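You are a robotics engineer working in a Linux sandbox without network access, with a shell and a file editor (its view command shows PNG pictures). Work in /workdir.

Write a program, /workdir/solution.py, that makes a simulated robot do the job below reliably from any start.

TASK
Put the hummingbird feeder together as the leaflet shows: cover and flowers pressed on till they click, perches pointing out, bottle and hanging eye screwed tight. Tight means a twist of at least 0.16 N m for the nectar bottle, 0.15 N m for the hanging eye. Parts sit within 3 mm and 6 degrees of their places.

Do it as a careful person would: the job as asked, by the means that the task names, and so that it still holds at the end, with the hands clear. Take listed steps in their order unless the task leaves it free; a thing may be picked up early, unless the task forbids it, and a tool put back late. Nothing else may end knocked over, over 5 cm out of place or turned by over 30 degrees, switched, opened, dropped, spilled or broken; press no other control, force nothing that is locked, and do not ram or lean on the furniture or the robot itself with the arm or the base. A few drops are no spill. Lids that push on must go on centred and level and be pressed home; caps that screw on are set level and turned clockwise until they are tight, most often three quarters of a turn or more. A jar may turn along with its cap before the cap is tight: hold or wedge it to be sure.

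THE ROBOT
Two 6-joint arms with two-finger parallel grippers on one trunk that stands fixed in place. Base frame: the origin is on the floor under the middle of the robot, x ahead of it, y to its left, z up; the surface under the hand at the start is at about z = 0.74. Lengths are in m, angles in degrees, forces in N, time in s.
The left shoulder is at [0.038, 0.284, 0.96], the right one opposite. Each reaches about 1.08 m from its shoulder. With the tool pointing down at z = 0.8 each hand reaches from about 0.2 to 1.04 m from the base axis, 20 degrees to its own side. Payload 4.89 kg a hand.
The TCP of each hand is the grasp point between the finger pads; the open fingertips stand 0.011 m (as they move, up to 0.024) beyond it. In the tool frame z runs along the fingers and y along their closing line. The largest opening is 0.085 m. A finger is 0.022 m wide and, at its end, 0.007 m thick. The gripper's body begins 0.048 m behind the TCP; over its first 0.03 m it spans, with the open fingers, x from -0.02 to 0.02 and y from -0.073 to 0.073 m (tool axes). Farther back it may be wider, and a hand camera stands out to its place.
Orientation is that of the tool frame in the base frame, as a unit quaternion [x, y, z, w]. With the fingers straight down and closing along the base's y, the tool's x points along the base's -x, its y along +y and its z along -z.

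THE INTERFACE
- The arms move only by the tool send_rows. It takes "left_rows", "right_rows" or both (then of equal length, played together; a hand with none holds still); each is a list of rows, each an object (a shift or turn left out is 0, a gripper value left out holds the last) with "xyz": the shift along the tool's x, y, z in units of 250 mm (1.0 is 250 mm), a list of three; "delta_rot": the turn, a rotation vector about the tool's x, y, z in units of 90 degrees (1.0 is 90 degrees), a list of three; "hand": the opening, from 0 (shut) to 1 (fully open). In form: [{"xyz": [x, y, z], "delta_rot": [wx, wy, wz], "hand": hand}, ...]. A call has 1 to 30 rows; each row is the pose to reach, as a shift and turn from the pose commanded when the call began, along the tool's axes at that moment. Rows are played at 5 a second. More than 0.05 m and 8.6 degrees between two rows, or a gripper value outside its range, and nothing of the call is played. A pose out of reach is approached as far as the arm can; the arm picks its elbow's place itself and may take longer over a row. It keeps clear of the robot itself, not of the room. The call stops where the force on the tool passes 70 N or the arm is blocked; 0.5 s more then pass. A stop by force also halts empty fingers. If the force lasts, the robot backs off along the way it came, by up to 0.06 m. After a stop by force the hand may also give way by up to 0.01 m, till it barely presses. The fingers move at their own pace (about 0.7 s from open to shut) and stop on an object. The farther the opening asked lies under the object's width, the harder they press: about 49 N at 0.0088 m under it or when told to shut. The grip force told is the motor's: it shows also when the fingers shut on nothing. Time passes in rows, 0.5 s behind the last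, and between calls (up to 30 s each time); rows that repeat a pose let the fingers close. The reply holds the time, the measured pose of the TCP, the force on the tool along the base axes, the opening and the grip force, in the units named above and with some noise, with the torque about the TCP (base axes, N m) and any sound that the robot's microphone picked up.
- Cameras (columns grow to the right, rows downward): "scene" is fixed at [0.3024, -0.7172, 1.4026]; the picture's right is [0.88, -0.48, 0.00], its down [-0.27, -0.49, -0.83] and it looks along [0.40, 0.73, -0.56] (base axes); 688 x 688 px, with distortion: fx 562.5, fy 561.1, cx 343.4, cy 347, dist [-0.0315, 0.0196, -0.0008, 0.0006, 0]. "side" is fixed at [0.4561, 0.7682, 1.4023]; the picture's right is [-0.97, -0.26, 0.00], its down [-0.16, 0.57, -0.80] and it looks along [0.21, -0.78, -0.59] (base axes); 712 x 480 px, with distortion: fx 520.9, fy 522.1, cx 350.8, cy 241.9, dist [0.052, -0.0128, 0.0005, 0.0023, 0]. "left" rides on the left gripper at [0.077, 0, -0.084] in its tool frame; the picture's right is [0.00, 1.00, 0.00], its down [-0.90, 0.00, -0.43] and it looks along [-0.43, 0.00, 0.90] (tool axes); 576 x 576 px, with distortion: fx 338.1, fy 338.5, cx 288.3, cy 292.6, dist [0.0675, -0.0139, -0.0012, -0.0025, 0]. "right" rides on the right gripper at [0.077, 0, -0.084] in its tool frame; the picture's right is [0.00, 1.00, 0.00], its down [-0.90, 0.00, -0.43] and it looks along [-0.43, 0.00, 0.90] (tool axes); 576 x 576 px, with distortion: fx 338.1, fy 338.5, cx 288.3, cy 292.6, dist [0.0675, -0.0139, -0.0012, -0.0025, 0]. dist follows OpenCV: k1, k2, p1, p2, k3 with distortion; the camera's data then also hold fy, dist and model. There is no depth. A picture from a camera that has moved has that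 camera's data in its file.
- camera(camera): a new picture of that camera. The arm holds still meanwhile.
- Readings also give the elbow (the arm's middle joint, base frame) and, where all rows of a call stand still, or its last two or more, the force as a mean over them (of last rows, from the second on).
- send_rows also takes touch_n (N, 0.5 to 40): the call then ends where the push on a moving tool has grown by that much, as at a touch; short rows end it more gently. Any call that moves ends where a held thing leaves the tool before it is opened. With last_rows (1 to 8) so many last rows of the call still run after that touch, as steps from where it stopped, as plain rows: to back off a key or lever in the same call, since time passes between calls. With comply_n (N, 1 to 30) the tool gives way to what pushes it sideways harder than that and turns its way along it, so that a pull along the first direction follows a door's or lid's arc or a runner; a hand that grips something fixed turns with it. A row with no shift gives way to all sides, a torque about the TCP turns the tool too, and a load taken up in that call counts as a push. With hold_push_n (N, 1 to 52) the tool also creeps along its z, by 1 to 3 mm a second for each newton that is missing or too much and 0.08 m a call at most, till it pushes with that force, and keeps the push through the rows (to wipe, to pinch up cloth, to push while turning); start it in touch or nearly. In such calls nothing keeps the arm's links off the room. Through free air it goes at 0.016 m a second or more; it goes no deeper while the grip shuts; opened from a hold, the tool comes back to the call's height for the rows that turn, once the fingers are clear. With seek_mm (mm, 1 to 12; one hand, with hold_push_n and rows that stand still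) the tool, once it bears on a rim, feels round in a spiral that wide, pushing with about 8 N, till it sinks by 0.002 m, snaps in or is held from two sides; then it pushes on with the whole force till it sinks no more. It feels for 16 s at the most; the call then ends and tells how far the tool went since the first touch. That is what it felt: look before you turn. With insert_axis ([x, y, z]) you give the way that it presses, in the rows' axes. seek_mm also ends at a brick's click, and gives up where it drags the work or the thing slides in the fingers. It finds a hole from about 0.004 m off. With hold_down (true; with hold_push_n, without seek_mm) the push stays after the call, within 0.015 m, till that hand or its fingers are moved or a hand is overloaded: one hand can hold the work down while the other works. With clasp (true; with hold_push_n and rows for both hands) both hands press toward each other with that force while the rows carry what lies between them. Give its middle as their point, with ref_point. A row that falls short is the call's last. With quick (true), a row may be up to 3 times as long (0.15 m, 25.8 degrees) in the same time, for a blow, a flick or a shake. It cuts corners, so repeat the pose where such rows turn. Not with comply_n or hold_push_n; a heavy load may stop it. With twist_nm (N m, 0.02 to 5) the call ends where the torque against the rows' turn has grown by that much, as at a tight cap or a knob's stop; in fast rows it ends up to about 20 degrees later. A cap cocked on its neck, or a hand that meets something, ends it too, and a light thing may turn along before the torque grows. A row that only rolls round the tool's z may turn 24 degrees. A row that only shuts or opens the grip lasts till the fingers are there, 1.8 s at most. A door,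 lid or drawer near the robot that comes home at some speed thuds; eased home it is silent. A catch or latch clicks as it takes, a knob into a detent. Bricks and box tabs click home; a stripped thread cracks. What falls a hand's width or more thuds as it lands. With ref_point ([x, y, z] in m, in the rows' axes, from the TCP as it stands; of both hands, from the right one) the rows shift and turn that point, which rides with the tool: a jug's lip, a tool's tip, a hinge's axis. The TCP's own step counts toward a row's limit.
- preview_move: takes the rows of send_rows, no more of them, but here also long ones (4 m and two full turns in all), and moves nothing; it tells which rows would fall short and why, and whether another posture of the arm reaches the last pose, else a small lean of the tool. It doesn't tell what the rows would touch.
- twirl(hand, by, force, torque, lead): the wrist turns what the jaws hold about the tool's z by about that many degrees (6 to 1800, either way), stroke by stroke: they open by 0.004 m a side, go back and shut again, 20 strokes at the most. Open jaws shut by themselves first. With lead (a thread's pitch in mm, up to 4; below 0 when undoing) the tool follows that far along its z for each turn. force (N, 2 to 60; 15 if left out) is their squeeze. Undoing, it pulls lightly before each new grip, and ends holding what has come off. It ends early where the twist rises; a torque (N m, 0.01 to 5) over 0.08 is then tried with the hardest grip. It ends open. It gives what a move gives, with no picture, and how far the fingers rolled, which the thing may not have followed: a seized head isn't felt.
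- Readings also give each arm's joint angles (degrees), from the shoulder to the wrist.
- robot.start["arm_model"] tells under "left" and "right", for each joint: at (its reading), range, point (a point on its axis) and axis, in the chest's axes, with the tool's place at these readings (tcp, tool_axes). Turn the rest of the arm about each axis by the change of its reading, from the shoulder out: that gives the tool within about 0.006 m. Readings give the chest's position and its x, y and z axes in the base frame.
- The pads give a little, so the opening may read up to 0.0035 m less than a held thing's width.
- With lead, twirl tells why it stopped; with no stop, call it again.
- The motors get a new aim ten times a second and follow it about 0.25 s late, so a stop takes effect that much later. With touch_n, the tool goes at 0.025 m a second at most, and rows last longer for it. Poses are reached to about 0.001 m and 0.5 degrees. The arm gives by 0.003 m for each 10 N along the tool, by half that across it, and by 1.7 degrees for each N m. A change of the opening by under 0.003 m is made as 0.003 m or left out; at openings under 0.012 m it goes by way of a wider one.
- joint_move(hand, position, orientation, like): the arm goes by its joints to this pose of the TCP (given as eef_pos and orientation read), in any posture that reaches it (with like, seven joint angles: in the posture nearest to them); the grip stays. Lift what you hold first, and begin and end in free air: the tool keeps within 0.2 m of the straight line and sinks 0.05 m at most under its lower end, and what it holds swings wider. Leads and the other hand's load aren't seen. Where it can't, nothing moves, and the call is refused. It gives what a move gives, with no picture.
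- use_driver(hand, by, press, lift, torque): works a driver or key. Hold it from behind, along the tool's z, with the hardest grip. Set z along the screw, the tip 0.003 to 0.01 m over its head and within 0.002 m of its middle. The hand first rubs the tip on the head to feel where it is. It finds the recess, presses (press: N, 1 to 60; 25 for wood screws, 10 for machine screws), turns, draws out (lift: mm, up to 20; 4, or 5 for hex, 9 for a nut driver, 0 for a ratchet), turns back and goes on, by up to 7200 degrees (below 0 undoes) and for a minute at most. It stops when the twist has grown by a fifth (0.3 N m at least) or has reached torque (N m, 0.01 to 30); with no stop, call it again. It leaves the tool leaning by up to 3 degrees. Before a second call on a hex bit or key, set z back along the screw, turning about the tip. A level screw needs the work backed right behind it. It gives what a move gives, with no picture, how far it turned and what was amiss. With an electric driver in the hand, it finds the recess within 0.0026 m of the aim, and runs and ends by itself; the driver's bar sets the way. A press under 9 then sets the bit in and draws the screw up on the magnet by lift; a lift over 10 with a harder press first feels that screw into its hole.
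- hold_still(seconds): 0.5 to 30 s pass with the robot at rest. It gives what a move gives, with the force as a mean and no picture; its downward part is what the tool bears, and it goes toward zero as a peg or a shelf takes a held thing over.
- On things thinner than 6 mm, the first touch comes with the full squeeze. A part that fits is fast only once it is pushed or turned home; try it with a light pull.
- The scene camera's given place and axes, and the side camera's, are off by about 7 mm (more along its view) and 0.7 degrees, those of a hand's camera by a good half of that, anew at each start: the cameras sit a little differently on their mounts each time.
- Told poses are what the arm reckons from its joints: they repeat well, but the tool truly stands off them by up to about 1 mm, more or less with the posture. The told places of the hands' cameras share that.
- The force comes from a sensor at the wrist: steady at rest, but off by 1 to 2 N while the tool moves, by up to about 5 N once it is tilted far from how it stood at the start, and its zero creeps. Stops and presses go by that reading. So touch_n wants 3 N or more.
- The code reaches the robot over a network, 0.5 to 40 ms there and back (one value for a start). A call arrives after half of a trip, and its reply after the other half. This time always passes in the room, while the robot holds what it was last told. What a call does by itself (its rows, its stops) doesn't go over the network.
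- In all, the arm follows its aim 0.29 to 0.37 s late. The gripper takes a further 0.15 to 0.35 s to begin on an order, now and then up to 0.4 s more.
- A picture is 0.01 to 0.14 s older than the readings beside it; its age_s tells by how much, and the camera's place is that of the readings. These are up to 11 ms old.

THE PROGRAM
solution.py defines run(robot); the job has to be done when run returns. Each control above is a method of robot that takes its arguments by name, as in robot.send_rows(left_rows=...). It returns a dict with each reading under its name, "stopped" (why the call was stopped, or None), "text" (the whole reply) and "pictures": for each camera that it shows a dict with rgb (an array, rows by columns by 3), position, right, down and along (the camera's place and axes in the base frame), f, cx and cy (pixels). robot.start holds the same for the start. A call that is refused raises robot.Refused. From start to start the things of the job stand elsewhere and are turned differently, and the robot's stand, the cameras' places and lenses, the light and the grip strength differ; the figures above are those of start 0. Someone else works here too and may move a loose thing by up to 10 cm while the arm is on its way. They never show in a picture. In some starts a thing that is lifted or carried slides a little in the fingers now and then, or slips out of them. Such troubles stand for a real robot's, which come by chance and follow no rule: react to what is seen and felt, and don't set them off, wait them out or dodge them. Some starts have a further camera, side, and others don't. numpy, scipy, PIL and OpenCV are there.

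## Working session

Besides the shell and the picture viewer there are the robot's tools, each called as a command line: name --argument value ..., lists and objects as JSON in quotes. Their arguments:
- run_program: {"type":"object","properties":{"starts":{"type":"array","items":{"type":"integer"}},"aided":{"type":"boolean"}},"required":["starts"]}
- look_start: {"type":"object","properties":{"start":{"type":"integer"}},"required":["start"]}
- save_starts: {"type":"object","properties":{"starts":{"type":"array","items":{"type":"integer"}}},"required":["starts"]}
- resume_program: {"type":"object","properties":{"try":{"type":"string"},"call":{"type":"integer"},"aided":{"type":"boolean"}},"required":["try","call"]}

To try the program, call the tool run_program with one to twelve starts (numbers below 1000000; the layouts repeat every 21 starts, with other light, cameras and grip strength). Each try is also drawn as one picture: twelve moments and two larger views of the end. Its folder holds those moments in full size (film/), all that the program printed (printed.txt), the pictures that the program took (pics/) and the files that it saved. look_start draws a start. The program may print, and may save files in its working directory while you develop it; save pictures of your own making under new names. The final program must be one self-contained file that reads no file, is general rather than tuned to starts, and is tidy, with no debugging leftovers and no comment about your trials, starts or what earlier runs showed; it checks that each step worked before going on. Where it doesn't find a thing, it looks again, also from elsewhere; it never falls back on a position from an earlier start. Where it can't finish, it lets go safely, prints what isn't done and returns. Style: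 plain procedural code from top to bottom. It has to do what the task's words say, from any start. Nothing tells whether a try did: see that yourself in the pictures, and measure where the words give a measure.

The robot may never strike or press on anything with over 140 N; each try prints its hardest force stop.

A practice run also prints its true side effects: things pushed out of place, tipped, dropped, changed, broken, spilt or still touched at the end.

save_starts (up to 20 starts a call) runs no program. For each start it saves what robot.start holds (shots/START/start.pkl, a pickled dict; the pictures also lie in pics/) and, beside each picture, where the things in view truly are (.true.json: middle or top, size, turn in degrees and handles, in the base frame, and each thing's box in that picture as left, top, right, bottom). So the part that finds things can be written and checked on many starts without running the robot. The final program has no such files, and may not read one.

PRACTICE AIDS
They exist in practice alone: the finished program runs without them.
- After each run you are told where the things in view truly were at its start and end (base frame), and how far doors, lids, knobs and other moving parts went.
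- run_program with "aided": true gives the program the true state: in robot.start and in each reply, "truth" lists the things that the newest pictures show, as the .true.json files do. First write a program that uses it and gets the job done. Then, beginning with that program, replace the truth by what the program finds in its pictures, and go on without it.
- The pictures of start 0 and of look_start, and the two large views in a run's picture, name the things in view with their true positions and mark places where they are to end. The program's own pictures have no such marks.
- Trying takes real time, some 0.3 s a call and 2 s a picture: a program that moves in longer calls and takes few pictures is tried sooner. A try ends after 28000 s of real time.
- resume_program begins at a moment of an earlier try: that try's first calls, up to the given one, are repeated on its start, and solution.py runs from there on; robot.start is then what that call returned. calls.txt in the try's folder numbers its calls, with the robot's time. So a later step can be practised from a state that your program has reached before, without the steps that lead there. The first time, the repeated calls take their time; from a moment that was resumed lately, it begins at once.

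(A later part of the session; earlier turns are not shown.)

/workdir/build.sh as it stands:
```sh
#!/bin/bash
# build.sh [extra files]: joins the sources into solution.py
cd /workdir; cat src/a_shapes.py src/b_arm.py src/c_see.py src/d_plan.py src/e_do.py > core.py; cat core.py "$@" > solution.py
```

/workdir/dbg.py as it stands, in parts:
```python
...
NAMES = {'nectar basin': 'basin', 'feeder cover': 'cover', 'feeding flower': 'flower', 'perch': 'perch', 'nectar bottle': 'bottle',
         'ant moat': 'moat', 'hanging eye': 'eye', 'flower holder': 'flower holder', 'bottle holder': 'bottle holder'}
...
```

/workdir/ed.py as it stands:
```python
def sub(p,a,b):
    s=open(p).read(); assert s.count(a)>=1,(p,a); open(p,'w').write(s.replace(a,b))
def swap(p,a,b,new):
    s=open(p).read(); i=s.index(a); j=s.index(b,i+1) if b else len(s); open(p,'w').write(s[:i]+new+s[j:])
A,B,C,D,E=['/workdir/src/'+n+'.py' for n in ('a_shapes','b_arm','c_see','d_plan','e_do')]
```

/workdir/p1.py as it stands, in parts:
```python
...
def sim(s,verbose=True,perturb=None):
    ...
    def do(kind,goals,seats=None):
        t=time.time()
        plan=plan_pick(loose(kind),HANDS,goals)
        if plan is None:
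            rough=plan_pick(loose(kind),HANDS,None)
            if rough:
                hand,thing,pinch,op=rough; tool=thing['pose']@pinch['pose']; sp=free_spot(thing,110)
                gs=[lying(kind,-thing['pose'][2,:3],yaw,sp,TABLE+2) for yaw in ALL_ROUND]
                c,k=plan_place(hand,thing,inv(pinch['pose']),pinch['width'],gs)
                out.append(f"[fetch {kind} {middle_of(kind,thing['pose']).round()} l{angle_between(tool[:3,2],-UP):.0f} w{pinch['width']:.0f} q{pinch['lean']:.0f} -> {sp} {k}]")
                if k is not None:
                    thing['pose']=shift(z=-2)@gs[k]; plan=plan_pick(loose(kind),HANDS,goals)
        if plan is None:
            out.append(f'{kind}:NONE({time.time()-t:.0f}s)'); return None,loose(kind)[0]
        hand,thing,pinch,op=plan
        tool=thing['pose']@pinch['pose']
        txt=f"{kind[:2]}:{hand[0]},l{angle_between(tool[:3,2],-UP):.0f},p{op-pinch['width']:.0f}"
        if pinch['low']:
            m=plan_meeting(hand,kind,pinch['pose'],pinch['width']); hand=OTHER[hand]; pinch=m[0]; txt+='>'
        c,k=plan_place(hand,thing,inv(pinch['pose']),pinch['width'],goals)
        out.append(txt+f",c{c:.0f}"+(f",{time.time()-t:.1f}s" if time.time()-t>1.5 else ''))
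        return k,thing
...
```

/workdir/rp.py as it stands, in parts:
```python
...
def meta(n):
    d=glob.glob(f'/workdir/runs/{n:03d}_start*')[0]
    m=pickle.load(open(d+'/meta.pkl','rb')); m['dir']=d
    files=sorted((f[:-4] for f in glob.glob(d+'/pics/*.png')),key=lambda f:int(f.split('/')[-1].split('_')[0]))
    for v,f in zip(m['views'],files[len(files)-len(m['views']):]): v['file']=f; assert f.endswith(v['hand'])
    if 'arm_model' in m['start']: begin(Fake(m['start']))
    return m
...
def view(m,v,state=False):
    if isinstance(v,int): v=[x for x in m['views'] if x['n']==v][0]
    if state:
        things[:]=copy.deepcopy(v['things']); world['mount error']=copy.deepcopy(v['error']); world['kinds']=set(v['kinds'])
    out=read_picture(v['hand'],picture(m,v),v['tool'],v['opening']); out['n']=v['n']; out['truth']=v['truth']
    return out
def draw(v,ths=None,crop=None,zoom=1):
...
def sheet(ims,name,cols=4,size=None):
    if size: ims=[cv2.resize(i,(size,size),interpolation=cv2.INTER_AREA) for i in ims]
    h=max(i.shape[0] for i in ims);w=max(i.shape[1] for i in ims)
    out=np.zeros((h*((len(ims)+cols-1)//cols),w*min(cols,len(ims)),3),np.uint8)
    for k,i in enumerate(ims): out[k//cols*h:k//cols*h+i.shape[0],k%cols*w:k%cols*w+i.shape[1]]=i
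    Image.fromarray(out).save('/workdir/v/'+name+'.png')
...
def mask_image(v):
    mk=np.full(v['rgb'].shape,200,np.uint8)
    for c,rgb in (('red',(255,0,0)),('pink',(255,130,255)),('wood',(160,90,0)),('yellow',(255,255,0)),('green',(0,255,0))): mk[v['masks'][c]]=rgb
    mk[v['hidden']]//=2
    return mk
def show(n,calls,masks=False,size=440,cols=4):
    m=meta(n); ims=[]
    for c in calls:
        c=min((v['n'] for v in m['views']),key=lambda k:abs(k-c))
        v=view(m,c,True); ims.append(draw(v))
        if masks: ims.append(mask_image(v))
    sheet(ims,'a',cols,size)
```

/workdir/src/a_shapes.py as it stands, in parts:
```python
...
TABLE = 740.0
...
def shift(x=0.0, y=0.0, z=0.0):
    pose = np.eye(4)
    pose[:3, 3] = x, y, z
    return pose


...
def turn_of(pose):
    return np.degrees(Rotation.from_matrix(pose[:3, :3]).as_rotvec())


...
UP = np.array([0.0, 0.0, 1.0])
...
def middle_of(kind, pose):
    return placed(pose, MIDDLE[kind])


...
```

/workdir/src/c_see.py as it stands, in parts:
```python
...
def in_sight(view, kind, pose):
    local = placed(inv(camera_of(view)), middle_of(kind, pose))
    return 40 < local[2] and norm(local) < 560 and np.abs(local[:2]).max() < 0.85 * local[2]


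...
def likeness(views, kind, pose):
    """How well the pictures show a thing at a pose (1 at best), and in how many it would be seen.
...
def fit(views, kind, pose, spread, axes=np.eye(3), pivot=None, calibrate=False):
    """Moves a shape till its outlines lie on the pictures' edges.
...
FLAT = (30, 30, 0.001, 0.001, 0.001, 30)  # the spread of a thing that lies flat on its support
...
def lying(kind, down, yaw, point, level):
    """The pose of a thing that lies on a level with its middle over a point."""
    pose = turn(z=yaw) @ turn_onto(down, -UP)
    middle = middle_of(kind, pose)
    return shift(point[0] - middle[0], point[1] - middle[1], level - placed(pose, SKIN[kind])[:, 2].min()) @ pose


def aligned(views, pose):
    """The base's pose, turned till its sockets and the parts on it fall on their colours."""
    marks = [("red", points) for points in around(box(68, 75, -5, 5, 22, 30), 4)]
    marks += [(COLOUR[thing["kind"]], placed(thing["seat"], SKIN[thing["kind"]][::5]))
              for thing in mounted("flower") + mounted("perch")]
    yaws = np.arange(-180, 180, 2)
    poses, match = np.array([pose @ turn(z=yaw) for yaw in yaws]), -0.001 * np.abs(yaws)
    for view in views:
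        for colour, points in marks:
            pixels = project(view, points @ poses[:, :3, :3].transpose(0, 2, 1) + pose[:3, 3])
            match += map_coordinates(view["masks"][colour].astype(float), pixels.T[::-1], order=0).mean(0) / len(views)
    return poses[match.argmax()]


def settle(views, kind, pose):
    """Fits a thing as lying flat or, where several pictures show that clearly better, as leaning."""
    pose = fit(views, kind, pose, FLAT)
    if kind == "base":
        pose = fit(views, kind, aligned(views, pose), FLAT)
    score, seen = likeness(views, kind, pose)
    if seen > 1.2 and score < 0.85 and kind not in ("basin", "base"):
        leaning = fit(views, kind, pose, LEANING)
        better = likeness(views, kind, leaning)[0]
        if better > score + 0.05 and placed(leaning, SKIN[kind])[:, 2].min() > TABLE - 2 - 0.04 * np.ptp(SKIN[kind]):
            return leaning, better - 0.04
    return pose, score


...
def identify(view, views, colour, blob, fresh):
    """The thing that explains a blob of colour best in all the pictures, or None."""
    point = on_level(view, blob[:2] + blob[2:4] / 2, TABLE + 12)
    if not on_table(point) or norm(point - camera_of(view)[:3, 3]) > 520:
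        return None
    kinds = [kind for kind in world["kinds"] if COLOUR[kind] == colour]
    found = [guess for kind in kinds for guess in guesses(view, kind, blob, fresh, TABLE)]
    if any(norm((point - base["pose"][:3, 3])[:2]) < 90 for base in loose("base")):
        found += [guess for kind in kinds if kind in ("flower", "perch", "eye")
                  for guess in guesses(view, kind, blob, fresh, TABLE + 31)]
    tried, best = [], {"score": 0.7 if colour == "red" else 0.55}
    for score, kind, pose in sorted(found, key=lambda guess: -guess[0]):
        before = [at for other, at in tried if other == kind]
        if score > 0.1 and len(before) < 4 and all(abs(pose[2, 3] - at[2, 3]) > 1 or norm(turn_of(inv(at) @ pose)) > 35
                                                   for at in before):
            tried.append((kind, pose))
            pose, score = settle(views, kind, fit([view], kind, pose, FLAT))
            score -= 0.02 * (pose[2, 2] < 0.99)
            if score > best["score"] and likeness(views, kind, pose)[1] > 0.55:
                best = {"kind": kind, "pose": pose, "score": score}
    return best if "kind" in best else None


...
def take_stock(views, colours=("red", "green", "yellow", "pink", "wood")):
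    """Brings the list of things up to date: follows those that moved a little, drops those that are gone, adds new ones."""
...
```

```bash
cd /workdir; sed -i "s/plan_meeting(hand,kind,pinch\['pose'\],pinch\['width'\]); hand=OTHER\[hand\]; pinch=m\[0\]; txt+='>'/plan_meeting(hand,thing,pinch['pose'],pinch['width']); hand=OTHER[hand]; pinch=m[0]; txt+='>'+str(middle_of(kind,m[1]).round().astype(int).tolist()).replace(' ','')/" p1.py
(time python p1.py 0 1 2 3 4 5 6 7 8 9 10 > v/p1a.txt 2>&1 &  python p1.py 11 12 13 14 15 16 17 18 19 20 > v/p1b.txt 2>&1; wait) 2>&1 | grep real; cat v/p1a.txt v/p1b.txt | sed -E 's/(fl|pe|co|ba):[lr],l0,p16,c[0-9]+ //g'
```

```text
real	0m48.037s
0 OK [715. -27.]->[560. -10.] room 142 bo:r,l0,p16>[730,137,862],c0 mo:l,l0,p16,c0 ey:r,l7,p16>[730,116,973],c3
1 OK [874. -23.]->[560. 150.] room 151 fl:r,l30,p16,c43,1.7s bo:r,l0,p16>[600,-93,862],c0 mo:r,l0,p16,c0 ey:r,l7,p16>[600,-84,973],c3
2 OK [878. -37.]->[ 560. -170.] room 151 bo:r,l15,p16>[620,28,874],c0 mo:r,l0,p16,c0 ey:r,l7,p16>[620,36,973],c3
3 OK [919. -15.]->[560. -70.] room 151 bo:r,l0,p16>[760,47,862],c0 mo:r,l0,p16,c0 ey:r,l7,p16>[760,56,973],c3
4 OK [698.  33.]->[630.  20.] room 150 fl:r,l15,p16,c29 bo:r,l0,p16>[780,197,862],c0 mo:r,l0,p16,c0 ey:r,l7,p16>[780,206,960],c3
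5 OK [959. -31.]->[560. -10.] room 140 ba:r,l15,p16,c18,1.6s fl:r,l15,p16,c29 bo:r,l0,p16>[710,137,862],c0 mo:r,l0,p16,c0 ey:r,l7,p16>[713,146,981],c3
6 OK [849. -67.]->[590. 110.] room 151 fl:r,l15,p16,c29 pe:l,l15,p16,c48 [fetch perch [991.  -9. 754.] l30 w12 q30 -> [670. -60.] 16] bo:l,l0,p16>[780,-37,862],c0 mo:r,l0,p16,c0 ey:r,l7,p16>[610,-124,960],c3
7 OK [767. -68.]->[ 560. -190.] room 151 fl:l,l30,p16,c43,1.7s pe:l,l15,p16,c48 [fetch bottle [1010.  -61.  768.] l30 w56 q34 -> [640.   0.] 2] bo:r,l0,p16>[640,17,862],c0,3.1s mo:r,l0,p16,c0 ey:r,l7,p16>[640,26,973],c3
8 OK [950. -55.]->[560. 200.] room 152 fl:r,l15,p16,c29 bo:r,l15,p16>[730,77,872],c0 mo:r,l0,p16,c0 ey:r,l7,p16>[640,-24,960],c3
9 OK [906. -55.]->[560.  30.] room 94 bo:l,l0,p16>[780,123,862],c0 mo:r,l0,p16,c0 ey:r,l7,p16>[780,126,973],c3
10 OK [764.  47.]->[560. -30.] room 137 fl:l,l15,p16,c29 bo:r,l0,p16>[780,67,862],c0 mo:r,l0,p16,c0 [fetch eye [960. 123. 747.] l15 w46 q37 -> [770.  40.] 9] ey:r,l7,p16>[780,76,973],c3,2.9s
11 OK [745.  49.]->[730. 110.] room 123 fl:l,l15,p16,c29 fl:r,l13,p16>[560,-196,881],c11 bo:r,l0,p16>[560,-203,862],c0 mo:r,l0,p16,c1 ey:r,l7,p16>[580,-34,973],c3
12 OK [791. -21.]->[750.  30.] room 153 bo:r,l0,p16>[560,-123,862],c0 mo:r,l30,p16,c41,2.5s ey:r,l7,p16>[560,-114,960],c3
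13 OK [880.  18.]->[ 560. -180.] room 175 [fetch flower [ 940. -414.  750.] l0 w22 q32 -> [560.  50.] 23] fl:l,l11,p16,c52,2.3s pe:l,l15,p16,c46 bo:r,l15,p16>[560,87,862],c0 mo:r,l0,p16,c0 ey:r,l7,p16>[640,36,973],c3
14 OK [827.   3.]->[560. 130.] room 149 co:l,l15,p16,c30 bo:r,l30,p16>[770,9,859],c0 mo:l,l0,p16,c0 ey:r,l8,p16>[720,-5,960],c3
15 OK [909.   2.]->[ 560. -150.] room 155 bo:r,l0,p16>[690,47,866],c0 mo:r,l15,p16,c18 ey:r,l7,p16>[690,56,960],c3
16 OK [ 854. -108.]->[610.  40.] room 176 fl:r,l30,p16,c42 pe:l,l30,p16,c55 [fetch perch [ 977. -126.  754.] l15 w12 q15 -> [ 570. -150.] 8] bo:r,l0,p16>[570,-203,862],c0 mo:r,l0,p16,c0 ey:r,l7,p16>[570,-194,960],c3
17 OK [613.  13.]->[610. -30.] room 156 fl:r,l15,p16,c29 bo:r,l0,p16>[700,157,862],c0 mo:r,l0,p16,c0 [fetch eye [1055. -228.  747.] l45 w29 q34 -> [690. 140.] 16] ey:l,l7,p16>[700,154,960],c3,3.5s
18 OK [801.  63.]->[780. 120.] room 109 fl:l,l15,p16,c29,12.2s fl:r,l15,p16,c29 bo:r,l21,p16>[560,178,874],c0 mo:l,l0,p16,c0 ey:r,l7,p16>[600,-34,973],c3
19 OK [860. -94.]->[760. -10.] room 131 co:l,l15,p16,c31 fl:r,l0,p16,c11,1.6s fl:r,l15,p16,c29 bo:r,l0,p16>[560,87,862],c0 mo:r,l0,p16,c0 [fetch eye [1010.  -87.  747.] l30 w29 q30 -> [600.  90.] 21] ey:r,l7,p16>[560,96,960],c3,3.1s
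20 OK [860. -96.]->[610.  60.] room 151 fl:r,l30,p16,c52,1.6s bo:r,l0,p16>[780,177,862],c0 mo:r,l30,p16,c40 ey:r,l7,p16>[780,186,973],c3
```

```bash
cd /workdir; cat > q.py <<'E'
from rp import *
import time
m=meta(23)
for c in (261,268,269,275,278,287,295,320,323,325):
    try: v=view(m,c,True)
    except IndexError: print(c,'none'); continue
    for t in things:
        if t['kind'] in('bottle','base'):
            t0=time.time()
            if 'grip' in t or 'seat' in t: print(c,t['kind'],'fixed',np.round(likeness([v],t['kind'],t['pose']),2))
            else:
                p,s=settle([v],t['kind'],t['pose']); print(c,t['kind'],round(s,2),p[:3,3].round(1),turn_of(p).round(1),turn_of(t['pose']).round(1),[(x['yaw'],x['centre']) for x in v['truth'] or [] if 'cover' in x['name']],round(time.time()-t0,2))
show(23,[261,269,275,278,320,323],masks=True,size=400,cols=4)
E
python q.py
```

```text
261 base 0.0 [564.2  -9.8 740.7] [-0.1 -0.2 79.3] [-0.1 -0.2 79.3] [(-101.0, [0.564, -0.01, 0.773])] 0.01
261 bottle 0.79 [ 870.3 -188.1  768. ] [ 49.2  79.9 -49.2] [ 52.2  78.6 -52.2] [(-101.0, [0.564, -0.01, 0.773])] 0.01
268 base 0.91 [565.9 -10.3 740.7] [-0.1 -0.2 79.2] [-0.1 -0.2 79.3] [(-101.0, [0.564, -0.01, 0.773])] 0.03
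268 bottle fixed [0.68 0.68]
269 base 0.89 [563.2  -9.1 740.7] [-2.000e-01 -1.000e-01  1.689e+02] [-0.1 -0.2 79.3] [(-101.0, [0.564, -0.01, 0.773])] 0.03
269 bottle fixed [0.63 0.96]
275 base 0.88 [566.  -10.1 740.7] [-0.1 -0.2 78.9] [-0.1 -0.2 79.3] [(-101.0, [0.564, -0.01, 0.773])] 0.03
275 bottle fixed [0.51 0.65]
278 base 0.88 [565.9  -9.6 740.7] [-0.1 -0.2 79.2] [-0.1 -0.2 79.3] [(-101.0, [0.564, -0.01, 0.773])] 0.03
278 bottle fixed [0.65 0.64]
287 base 0.85 [567.6 -10.7 740.7] [-0.1 -0.2 78.7] [-0.1 -0.2 79.2] [(-101.0, [0.566, -0.011, 0.773])] 0.03
287 bottle 0.59 [566.2  -9.  774.2] [ -0.3   0.7 -66.1] [ -0.3   0.7 -62.4] [(-101.0, [0.566, -0.011, 0.773])] 0.01
295 base 0.87 [569.  -11.  740.9] [ 0.1 -0.1 78.8] [ 0.1 -0.1 78.8] [(-101.0, [0.567, -0.011, 0.773])] 0.03
295 bottle 0.6 [569.  -10.2 772.6] [-0.1  0.2 81.2] [-0.1  0.2 78.4] [(-101.0, [0.567, -0.011, 0.773])] 0.01
320 base 0.91 [572.9 -12.3 741.3] [ 0.5 -0.  84. ] [ 0.5 -0.  78.5] [(-97.0, [0.571, -0.012, 0.773])] 0.03
320 bottle fixed [0.64 0.79]
323 base 0.7 [570.9 -11.8 741.3] [ 0.5 -0.  82.8] [ 0.5 -0.  84. ] [(-97.0, [0.571, -0.012, 0.773])] 0.03
325 base 0.7 [570.9 -11.6 741.3] [ 0.5 -0.  84.3] [ 0.5 -0.  84. ] [(-97.0, [0.571, -0.012, 0.773])] 0.03
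```

View /workdir/v/a.png

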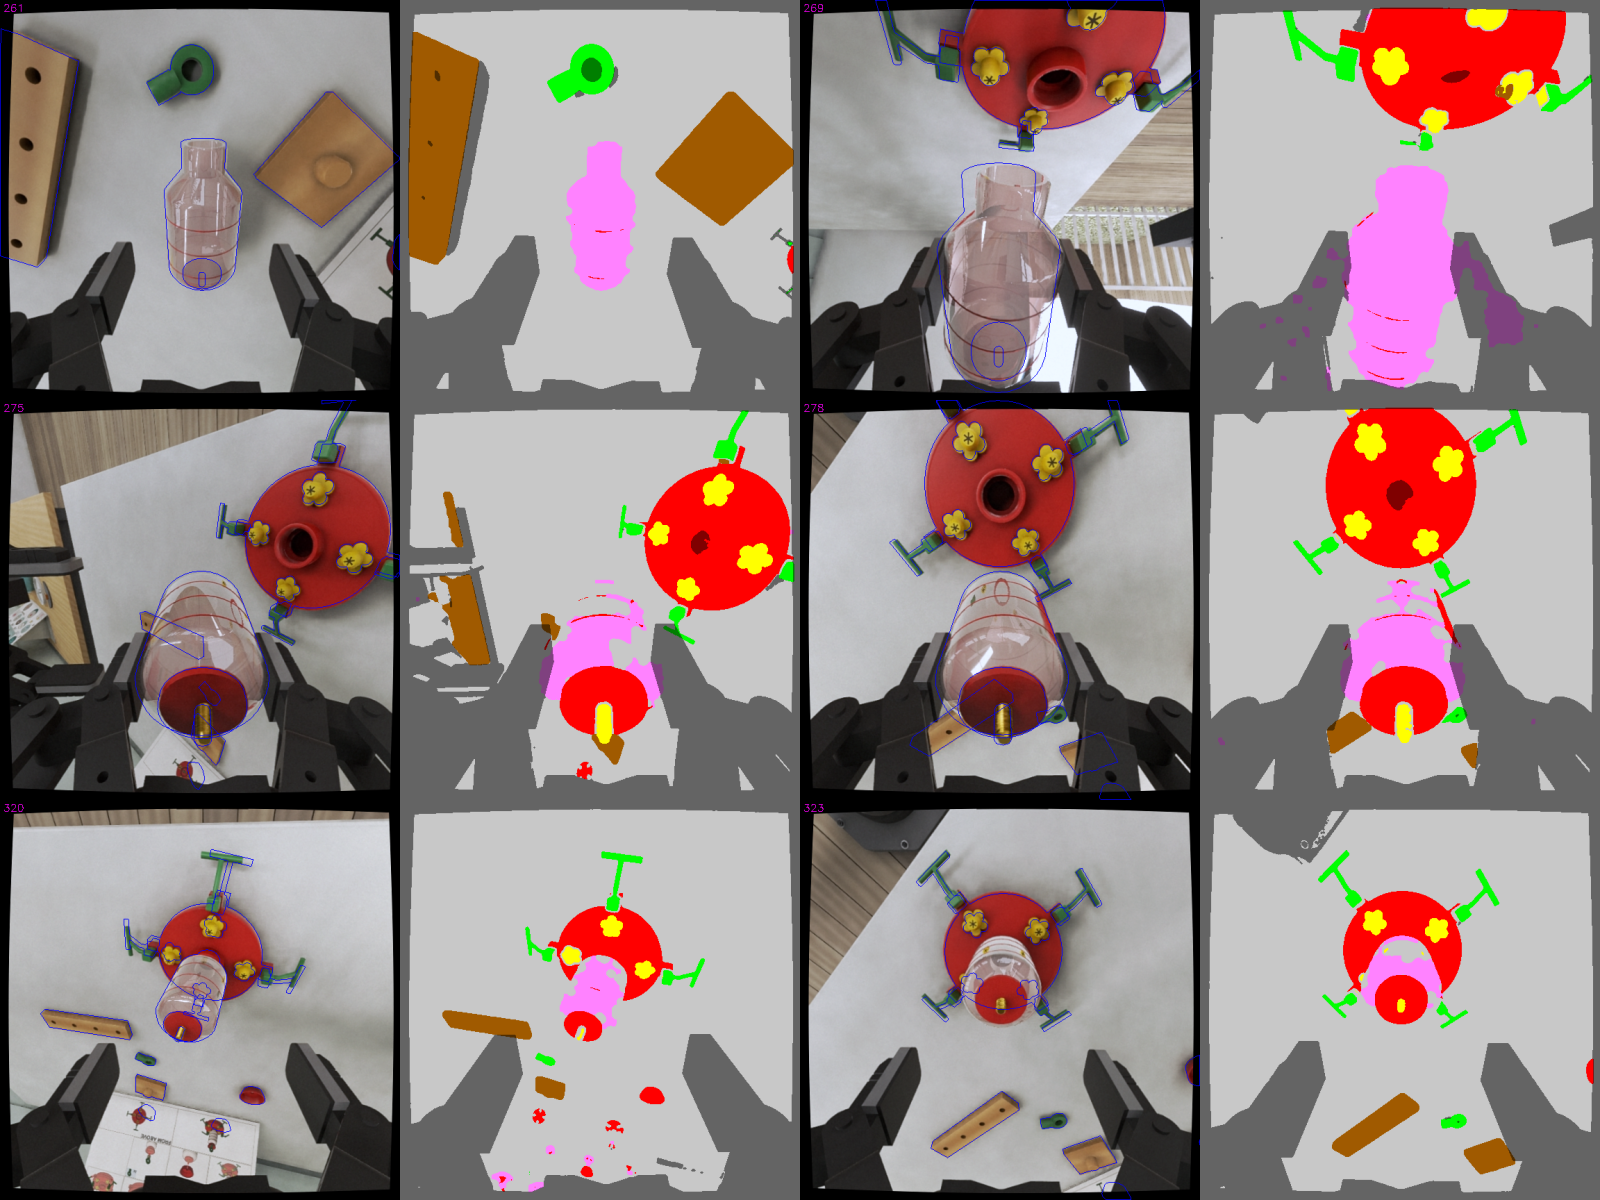

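```bash
cd /workdir; cat > q.py <<'E'
from ed import *
sub(C,'''def aligned(views, pose):
    """The base's pose, turned till its sockets and the parts on it fall on their colours."""''','''def aligned(views, pose, yaws):
    """The base's pose after the turn at which its sockets and the parts on it fall best on their colours."""''')
sub(C,'''    yaws = np.arange(-180, 180, 2)
''','')
sub(C,'''aligned(views, pose), FLAT)''','''aligned(views, pose, np.arange(-44, 45, 2)), FLAT)''')
sub(C,'''                best = {"kind": kind, "pose": pose, "score": score}
''','''                if kind == "base":
                    pose = aligned(views, pose, np.arange(-180, 180, 90))
                best = {"kind": kind, "pose": pose, "score": score}
''')
E
python q.py; ./build.sh dbg.py; python -c "import solution"
```

```text
(no output)
```

run_program --starts '[1,2]' --aided true

```text
start 1: the program ran to its end; ended at 121 s after 73 calls; force stops 0; side effects: none; picture: runs/024_start1/film.png
truly, at the start (base frame, m): nectar basin middle [0.874, -0.023, 0.754], turned -148.0 degrees; perch middle [0.752, 0.176, 0.754], turned -101.0 degrees; perch middle [0.719, 0.085, 0.754], turned 73.0 degrees; perch middle [0.696, 0.309, 0.754], turned 69.0 degrees; perch middle [0.723, 0.394, 0.754], turned -18.0 degrees; ant moat middle [0.929, -0.337, 0.748], turned 45.0 degrees; feeder cover middle [0.909, 0.184, 0.754], turned 25.0 degrees; feeding flower middle [0.813, -0.21, 0.751], turned 52.0 degrees; feeding flower middle [0.588, -0.19, 0.751], turned 48.0 degrees; feeding flower middle [0.992, -0.071, 0.751], turned 20.0 degrees; feeding flower middle [0.819, -0.277, 0.751], turned -98.0 degrees; nectar bottle middle [0.71, -0.035, 0.768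], turned -119.0 degrees; hanging eye middle [0.847, -0.152, 0.747], turned 68.0 degrees; flower holder middle [0.755, -0.215, 0.747], turned -90.0 degrees; bottle holder middle [0.94, -0.16, 0.753], turned -90.0 degrees
truly, at the end (base frame, m): nectar basin middle [0.874, -0.023, 0.754], turned -148.0 degrees; perch middle [0.752, 0.176, 0.754], turned -101.0 degrees; perch middle [0.719, 0.085, 0.754], turned 73.0 degrees; perch middle [0.696, 0.309, 0.754], turned 69.0 degrees; perch middle [0.723, 0.394, 0.754], turned -18.0 degrees; ant moat middle [0.929, -0.337, 0.748], turned 45.0 degrees; feeder cover middle [0.909, 0.184, 0.754], turned 25.0 degrees; feeding flower middle [0.813, -0.21, 0.751], turned 52.0 degrees; feeding flower middle [0.588, -0.19, 0.751], turned 48.0 degrees; feeding flower middle [0.992, -0.071, 0.751], turned 20.0 degrees; feeding flower middle [0.819, -0.277, 0.751], turned -98.0 degrees; nectar bottle middle [0.71, -0.035, 0.768], turned -119.0 degrees; hanging eye middle [0.847, -0.152, 0.747], turned 68.0 degrees; flower holder middle [0.755, -0.215, 0.747], turned -90.0 degrees
0.6 -191.1  751.3] z[-0.62, 0.24, 0.75]> -> True 0.66 err[ 2.6 -1.1  0.3] tilt0 yaw48.0
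[36|48s]  add <flower [ 822.2 -277.4  751.1] z[-0.0, -0.0, 1.0]> -> True 0.73 err[ 3.2 -0.4  0.1] tilt0 yaw-98.0
[36|48s]  add <bottle [709.  -34.5 768. ] z[-0.46, -0.89, -0.0]> -> True 0.75 err[-1.   0.5 -0. ] tilt90 yaw-119.0
[36|48s]  add <bottle holder [ 940.7 -161.7  753. ] z[0.0, 0.0, 1.0]> -> True 0.83 err[ 0.7 -1.7 -0. ] tilt0 yaw-90.0
[36|48s]  add <flower holder [ 755.9 -217.2  747. ] z[0.0, -0.0, 1.0]> -> True 0.77 err[ 0.9 -2.2 -0. ] tilt0 yaw-90.0
[36|48s]  survey 50
[54|84s]  /survey -> #8 
[54|84s]  forget <flower [991.8 -73.1 751.1] z[0.0, -0.0, 1.0]> -> None 
[54|84s]  forget <flower [ 590.6 -191.1  751.3] z[-0.62, 0.24, 0.75]> -> None 
[54|84s]  forget <flower [ 822.2 -277.4  751.1] z[-0.0, -0.0, 1.0]> -> None 
[54|84s]  forget <cover [907.6 189.4 754. ] z[-0.0, -0.0, 1.0]> -> None 
[54|84s]  forget <bottle [709.  -34.5 768. ] z[-0.46, -0.89, -0.0]> -> None 
[54|84s]  forget <perch [693.1 314.7 754. ] z[-0.0, 0.0, 1.0]> -> None 
[54|84s]  forget <perch [720.  399.8 750. ] z[0.01, 0.0, 1.0]> -> None 
[54|84s]  add <eye [ 851.2 -150.7  747.2] z[0.92, -0.36, -0.14]> -> True 0.77 err[4.2 1.3 0.2] tilt98 yaw68.0
[54|84s]  add <flower [ 817.8 -208.3  749.2] z[-0.03, 0.01, 1.0]> -> True 0.70 err[ 4.8  1.7 -1.8] tilt0 yaw52.0
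[54|84s]  survey -50
[72|114s]  /survey -> #8 
[72|114s]  forget <flower [991.8 -73.1 751.1] z[0.0, -0.0, 1.0]> -> None 
[72|114s]  forget <flower [ 592.6 -189.   751.3] z[-0.61, 0.26, 0.75]> -> None 
[72|114s]  forget <flower [ 822.6 -274.1  751.1] z[-0.0, -0.0, 1.0]> -> None 
[72|114s]  forget <flower [ 817.8 -208.3  749.2] z[-0.03, 0.01, 1.0]> -> None 
[72|114s]  forget <eye [ 851.2 -150.7  747.2] z[0.92, -0.36, -0.14]> -> None 
[72|114s]  forget <flower holder [ 755.9 -217.2  747. ] z[0.0, -0.0, 1.0]> -> None 
[72|114s]  forget <cover [905.1 185.4 754. ] z[-0.0, -0.0, 1.0]> -> None 
[72|114s]  forget <moat [ 931.7 -337.2  748.2] z[-0.0, 0.0, 1.0]> -> None 
[72|114s]  forget <bottle [709.4 -32.5 768. ] z[-0.44, -0.9, -0.0]> -> None 
[72|114s]  forget <perch [691.2 310.1 750.6] z[0.01, 0.03, 1.0]> -> None 
[72|114s]  forget <perch [717.  394.7 750. ] z[0.01, 0.0, 1.0]> -> None 
[72|114s]  add <perch [755.6 181.4 754. ] z[0.0, -0.0, 1.0]> -> True 0.56 err[ 3.6  5.4 -0. ] tilt0 yaw-101.0
Stopped: no basin is to be seen.
Not mounted: cover, flower, flower, flower, flower, perch, perch, perch, perch, bottle, moat, eye.
[73|122s] end cpu 24

start 2: the program ran to its end; ended at 107 s after 73 calls; force stops 0; side effects: none; picture: runs/024_start2/film.png
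truly, at the start (base frame, m): nectar basin middle [0.878, -0.037, 0.754], turned -88.0 degrees; perch middle [0.591, 0.003, 0.754], turned -26.0 degrees; perch middle [0.808, 0.291, 0.754], turned -175.0 degrees; perch middle [0.553, 0.25, 0.754], turned -68.0 degrees; perch middle [0.614, 0.131, 0.754], turned -71.0 degrees; ant moat middle [0.877, -0.417, 0.748], turned -170.0 degrees; feeder cover middle [0.831, 0.155, 0.754], turned -79.0 degrees; feeding flower middle [0.829, -0.253, 0.751], turned -64.0 degrees; feeding flower middle [0.782, 0.031, 0.751], turned -56.0 degrees; feeding flower middle [0.696, 0.039, 0.751], turned -143.0 degrees; feeding flower middle [0.774, -0.444, 0.751], turned 145.0 degrees; nectar bottle middle [0.999, -0.17, 0.768], turned -5.0 degrees; hanging eye middle [0.839, -0.172, 0.747], turned 81.0 degrees; flower holder middle [0.755, -0.265, 0.747], turned -90.0 degrees; bottle holder middle [0.937, -0.211, 0.753], turned -85.0 degrees
truly, at the end (base frame, m): nectar basin middle [0.878, -0.037, 0.754], turned -88.0 degrees; perch middle [0.591, 0.003, 0.754], turned -26.0 degrees; perch middle [0.808, 0.291, 0.754], turned -175.0 degrees; perch middle [0.553, 0.25, 0.754], turned -68.0 degrees; perch middle [0.614, 0.131, 0.754], turned -71.0 degrees; ant moat middle [0.877, -0.417, 0.748], turned -170.0 degrees; feeder cover middle [0.831, 0.155, 0.754], turned -79.0 degrees; feeding flower middle [0.829, -0.253, 0.751], turned -64.0 degrees; feeding flower middle [0.782, 0.031, 0.751], turned -56.0 degrees; feeding flower middle [0.696, 0.039, 0.751], turned -143.0 degrees; feeding flower middle [0.774, -0.444, 0.751], turned 145.0 degrees; nectar bottle middle [0.999, -0.17, 0.768], turned -5.0 degrees; hanging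 eye middle [0.839, -0.172, 0.747], turned 81.0 degrees; flower holder middle [0.755, -0.265, 0.747], turned -90.0 degrees
.0, -0.0, 1.0]> -> True 0.55 err[-0.4  0.7  0.2] tilt0 yaw-56.0
[36|47s]  add <flower [ 772.3 -450.5  751.1] z[-0.0, 0.0, 1.0]> -> True 0.79 err[-1.7 -6.5  0.1] tilt0 yaw145.0
[36|47s]  add <bottle [ 997.2 -176.   768. ] z[-0.12, -0.99, 0.0]> -> True 0.84 err[-1.8 -6.   0. ] tilt90 yaw-5.0
[36|47s]  add <bottle holder [ 933.9 -217.8  753. ] z[-0.0, -0.0, 1.0]> -> True 0.90 err[-3.1 -6.8 -0. ] tilt0 yaw-85.0
[36|47s]  add <flower holder [ 751.2 -272.1  747. ] z[-0.0, 0.0, 1.0]> -> True 0.83 err[-3.8 -7.1 -0. ] tilt0 yaw-90.0
[36|47s]  survey 50
[54|76s]  /survey -> #8 
[54|76s]  forget <moat [ 873.9 -423.6  748.2] z[0.0, 0.0, 1.0]> -> None 
[54|76s]  forget <cover [829.7 156.2 758.1] z[-0.02, 0.0, 1.0]> -> None 
[54|76s]  forget <perch [552.1 251.2 754. ] z[-0.0, 0.0, 1.0]> -> None 
[54|76s]  forget <flower [696.8  39.  751.2] z[0.0, -0.0, 1.0]> -> None 
[54|76s]  forget <flower [ 825.8 -260.3  749.6] z[0.08, 0.07, 0.99]> -> None 
[54|76s]  forget <flower [781.6  31.7 751.2] z[0.0, -0.0, 1.0]> -> None 
[54|76s]  forget <flower [ 772.3 -450.5  751.1] z[-0.0, 0.0, 1.0]> -> None 
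[54|76s]  forget <eye [ 836.1 -178.9  747.2] z[0.98, -0.16, -0.14]> -> None 
[54|76s]  forget <bottle holder [ 933.9 -217.8  753. ] z[-0.0, -0.0, 1.0]> -> None 
[54|76s]  forget <flower holder [ 751.2 -272.1  747. ] z[-0.0, 0.0, 1.0]> -> None 
[54|76s]  add <perch [613.6 131.3 756.1] z[-0.0, -0.01, 1.0]> -> True 0.78 err[-0.4  0.3  2.1] tilt0 yaw-71.0
[54|76s]  survey -50
[72|102s]  /survey -> #8 
[72|102s]  forget <moat [ 879.4 -424.3  748.2] z[-0.0, 0.0, 1.0]> -> None 
[72|102s]  forget <perch [552.  249.9 754. ] z[-0.0, 0.0, 1.0]> -> None 
[72|102s]  forget <perch [613.6 131.3 756.1] z[-0.0, -0.01, 1.0]> -> None 
[72|102s]  forget <bottle [ 997.2 -176.   768. ] z[-0.12, -0.99, 0.0]> -> None 
[72|102s]  forget <flower [696.8  39.  751.2] z[0.0, -0.0, 1.0]> -> None 
[72|102s]  forget <flower [ 831.4 -261.   749.6] z[0.08, 0.07, 0.99]> -> None 
[72|102s]  forget <flower [781.6  31.7 751.2] z[0.0, -0.0, 1.0]> -> None 
[72|102s]  forget <flower [ 777.6 -451.1  751.1] z[0.0, 0.0, 1.0]> -> None 
[72|102s]  forget <eye [ 841.4 -179.6  747.2] z[0.98, -0.16, -0.14]> -> None 
[72|102s]  forget <bottle holder [ 939.8 -218.3  753. ] z[-0.0, -0.0, 1.0]> -> None 
[72|102s]  forget <flower holder [ 757.5 -271.9  747. ] z[-0.0, 0.0, 1.0]> -> None 
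Stopped: no basin is to be seen.
Not mounted: cover, flower, flower, flower, flower, perch, perch, perch, perch, bottle, moat, eye.
[73|107s] end cpu 12
```

```bash
cd /workdir; cat > rp2.py <<'E'
E
sed -i "s#def meta(n):#def meta(n,s=None):#; s#glob.glob(f'/workdir/runs/{n:03d}_start\*')\[0\]#glob.glob(f'/workdir/runs/{n:03d}_start'+('*' if s is None else str(s)))[0]#; s#def show(n,calls,masks=False,size=440,cols=4):#def show(n,calls,masks=False,size=440,cols=4,s=None):#; s#    m=meta(n); ims=\[\]#    m=meta(n,s); ims=[]#" rp.py
cat > lg.sh <<'E'
#!/bin/bash
# lg.sh run start [from-call] [to-call]: the trace, shortened
f=/workdir/runs/$(printf %03d $1)_start$2/printed.txt
awk -v a=${3:-0} -v b=${4:-99999} '{ if (match($0,/^\[[0-9]+/)) n=substr($0,2,RLENGTH-1)+0; if (n>=a && n<=b) print }' $f | grep -v -e '^        <' -e '/pick -> [lr]' -e '/survey' -e '/look_round' -e '/put_down' -e '\] *pick ' -e '\] *insert ' -e '\] *press_home ' -e '\] *inspect' -e '/inspect' -e '\] *calibrate' | sed -E 's/ z\[-?0\.0[0-9]?, -?0\.0[0-9]?, 1\.0\]//g; s/ #1 / /; s/ tilt0//; s/ yaw-?[0-9.]+//; s/ +/ /g; s/\[ /[/g; s/ \]/]/g; s/np\.float64//g' | cut -c1-170
E
./lg.sh 24 1 0 36;  ./lg.sh 24 2 0 36; cat > q.py <<'E'
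from rp import *
ims=[]
for s in (1,2):
    m=meta(24,s)
    for v in m['views'][:8]:
        vv=view(m,v,True)
        if in_sight(vv,'basin',shift(874,-23,740)) and len(ims)<6*s: ims+= [draw(vv),mask_image(vv)]
sheet(ims,'a',4,400)
E
python q.py
```

```text
[0|0s] survey
[18|24s] add <moat [931.7 -337.2 748.2]> -> True 0.90 err[2.7 -0.2 0.2]
[18|24s] add <cover [907.6 189.4 754.]> -> True 0.83 err[-1.4 5.4 -0.]
[18|24s] add <cover [876.7 -20.5 759.4] z[-0.09, 0.05, 0.99]> -> True 0.83 err[-32.3 -204.5 5.4]
[18|24s] survey 0
[36|48s] add <perch [693.1 314.7 754.]> -> True 0.67 err[-2.9 5.7 -0.]
[36|48s] add <perch [720. 399.8 750.]> -> True 0.69 err[-3. 5.8 -4.]
[36|48s] add <flower [991.8 -73.1 751.1]> -> True 0.57 err[-0.2 -2.1 0.1]
[36|48s] add <flower [590.6 -191.1 751.3] z[-0.62, 0.24, 0.75]> -> True 0.66 err[2.6 -1.1 0.3]
[36|48s] add <flower [822.2 -277.4 751.1]> -> True 0.73 err[3.2 -0.4 0.1]
[36|48s] add <bottle [709. -34.5 768.] z[-0.46, -0.89, -0.0]> -> True 0.75 err[-1. 0.5 -0.] tilt90
[36|48s] add <bottle holder [940.7 -161.7 753.]> -> True 0.83 err[0.7 -1.7 -0.]
[36|48s] add <flower holder [755.9 -217.2 747.]> -> True 0.77 err[0.9 -2.2 -0.]
[36|48s] survey 50
[0|0s] survey
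[18|22s] add <cover [879.7 -41.9 759.8]> -> True 0.82 err[48.7 -196.9 5.8]
[18|22s] add <moat [873.9 -423.6 748.2]> -> True 0.94 err[-3.1 -6.6 0.2]
[18|22s] add <cover [829.7 156.2 758.1]> -> True 0.78 err[-1.3 1.2 4.1]
[18|22s] survey 0
[36|47s] add <eye [836.1 -178.9 747.2] z[0.98, -0.16, -0.14]> -> True 0.73 err[-2.9 -6.9 0.2] tilt98
[36|47s] add <perch [552.1 251.2 754.]> -> True 0.75 err[-0.9 1.2 0.]
[36|47s] add <perch [807.4 291.7 756.7]> -> True 0.79 err[-0.6 0.7 2.7]
[36|47s] add <flower [696.8 39. 751.2]> -> True 0.58 err[0.8 0. 0.2]
[36|47s] add <flower [825.8 -260.3 749.6] z[0.08, 0.07, 0.99]> -> True 0.78 err[-3.2 -7.3 -1.4]
[36|47s] add <flower [781.6 31.7 751.2]> -> True 0.55 err[-0.4 0.7 0.2]
[36|47s] add <flower [772.3 -450.5 751.1]> -> True 0.79 err[-1.7 -6.5 0.1]
[36|47s] add <bottle [997.2 -176. 768.] z[-0.12, -0.99, 0.0]> -> True 0.84 err[-1.8 -6. 0.] tilt90
[36|47s] add <bottle holder [933.9 -217.8 753.]> -> True 0.90 err[-3.1 -6.8 -0.]
[36|47s] add <flower holder [751.2 -272.1 747.]> -> True 0.83 err[-3.8 -7.1 -0.]
[36|47s] survey 50
```

View /workdir/v/a.png

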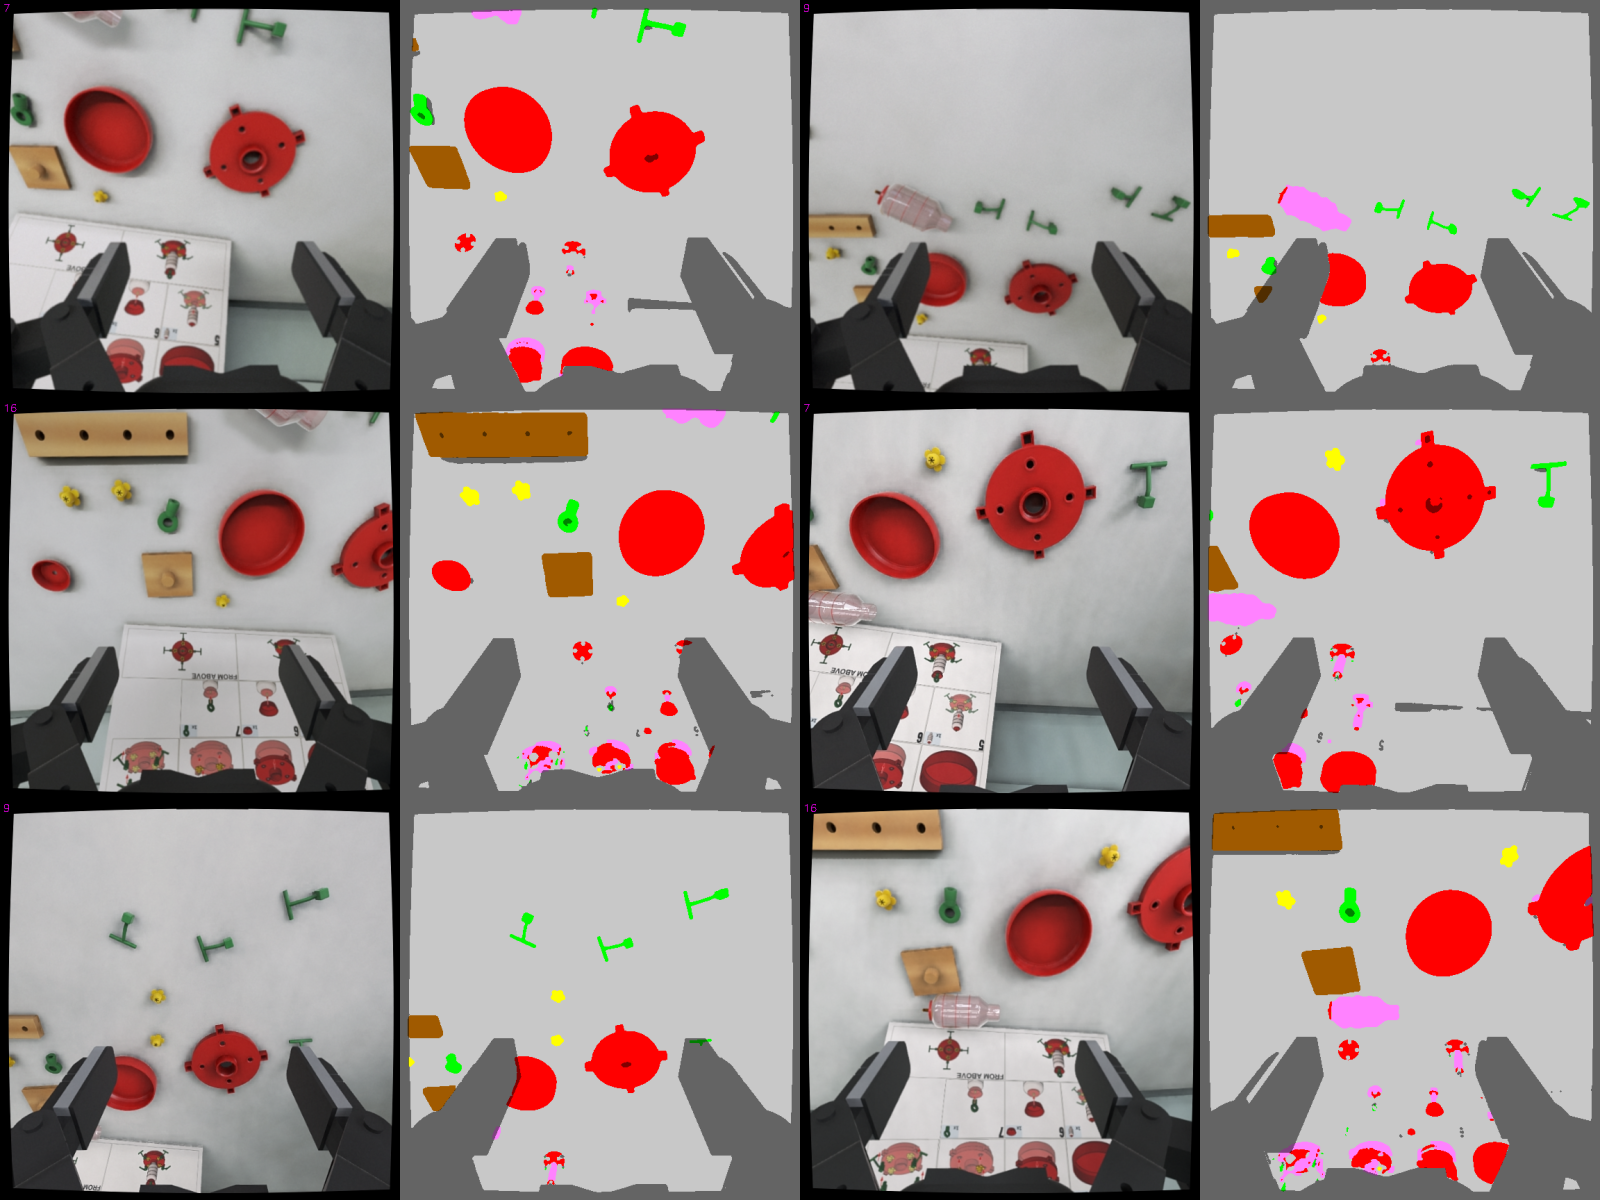

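```bash
cd /workdir; cat > q.py <<'E'
from ed import *
sub(C,'''kind not in ("basin", "base"):''','''kind != "base":''')
E
python q.py; ./build.sh dbg.py; cat > q.py <<'E'
from rp import *
for r,s in ((24,1),(24,2),(23,0)):
    m=meta(r,s)
    vs=[view(m,v) for v in m['views'][:8]]
    tr={tuple(t['centre']):t for v in vs for t in v['truth']}
    for t in tr.values():
        if NAMES.get(t['name']) in('basin','cover'):
            c=np.array(t['centre'])*1000
            out=[]
            for k in('basin','cover'):
                best=max(((settle(vs,k,lying(k,-UP,y,c,TABLE))[1],likeness(vs,k,fit(vs,k,lying(k,-UP,y,c,TABLE),FLAT))[0],max(likeness([v],k,fit([v],k,lying(k,-UP,y,c,TABLE),FLAT))[0] for v in vs)) for y in range(0,90,15)))
                out.append((k,np.round(best,2).tolist()))
            print(s,t['name'],out)
    take_stock(vs,['red']); print([(t['kind'],middle_of(t['kind'],t['pose']).round(),round(t['score'],2)) for t in things])
E
python q.py
```

```text
1 nectar basin [('basin', [0.8, 0.8, 0.97]), ('cover', [0.83, 0.81, 0.91])]
1 feeder cover [('basin', [0.54, 0.54, 0.8]), ('cover', [0.83, 0.83, 0.97])]
[('moat', array([ 932., -337.,  748.]), np.float64(0.9)), ('cover', array([908., 189., 754.]), np.float64(0.83)), ('cover', array([877., -20., 759.]), np.float64(0.83))]
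2 nectar basin [('basin', [0.81, 0.81, 0.97]), ('cover', [0.82, 0.74, 0.92])]
2 feeder cover [('basin', [0.53, 0.53, 0.79]), ('cover', [0.78, 0.76, 0.97])]
[('cover', array([880., -42., 760.]), np.float64(0.82)), ('moat', array([ 874., -424.,  748.]), np.float64(0.94)), ('cover', array([830., 156., 758.]), np.float64(0.78))]
0 nectar basin [('basin', [0.85, 0.85, 0.99]), ('cover', [0.82, 0.72, 0.86])]
0 feeder cover [('basin', [0.57, 0.57, 0.79]), ('cover', [0.89, 0.89, 0.96])]
[('moat', array([901.,  76., 748.]), np.float64(0.82)), ('basin', array([715., -23., 754.]), np.float64(0.85)), ('cover', array([735., 212., 754.]), np.float64(0.89))]
```

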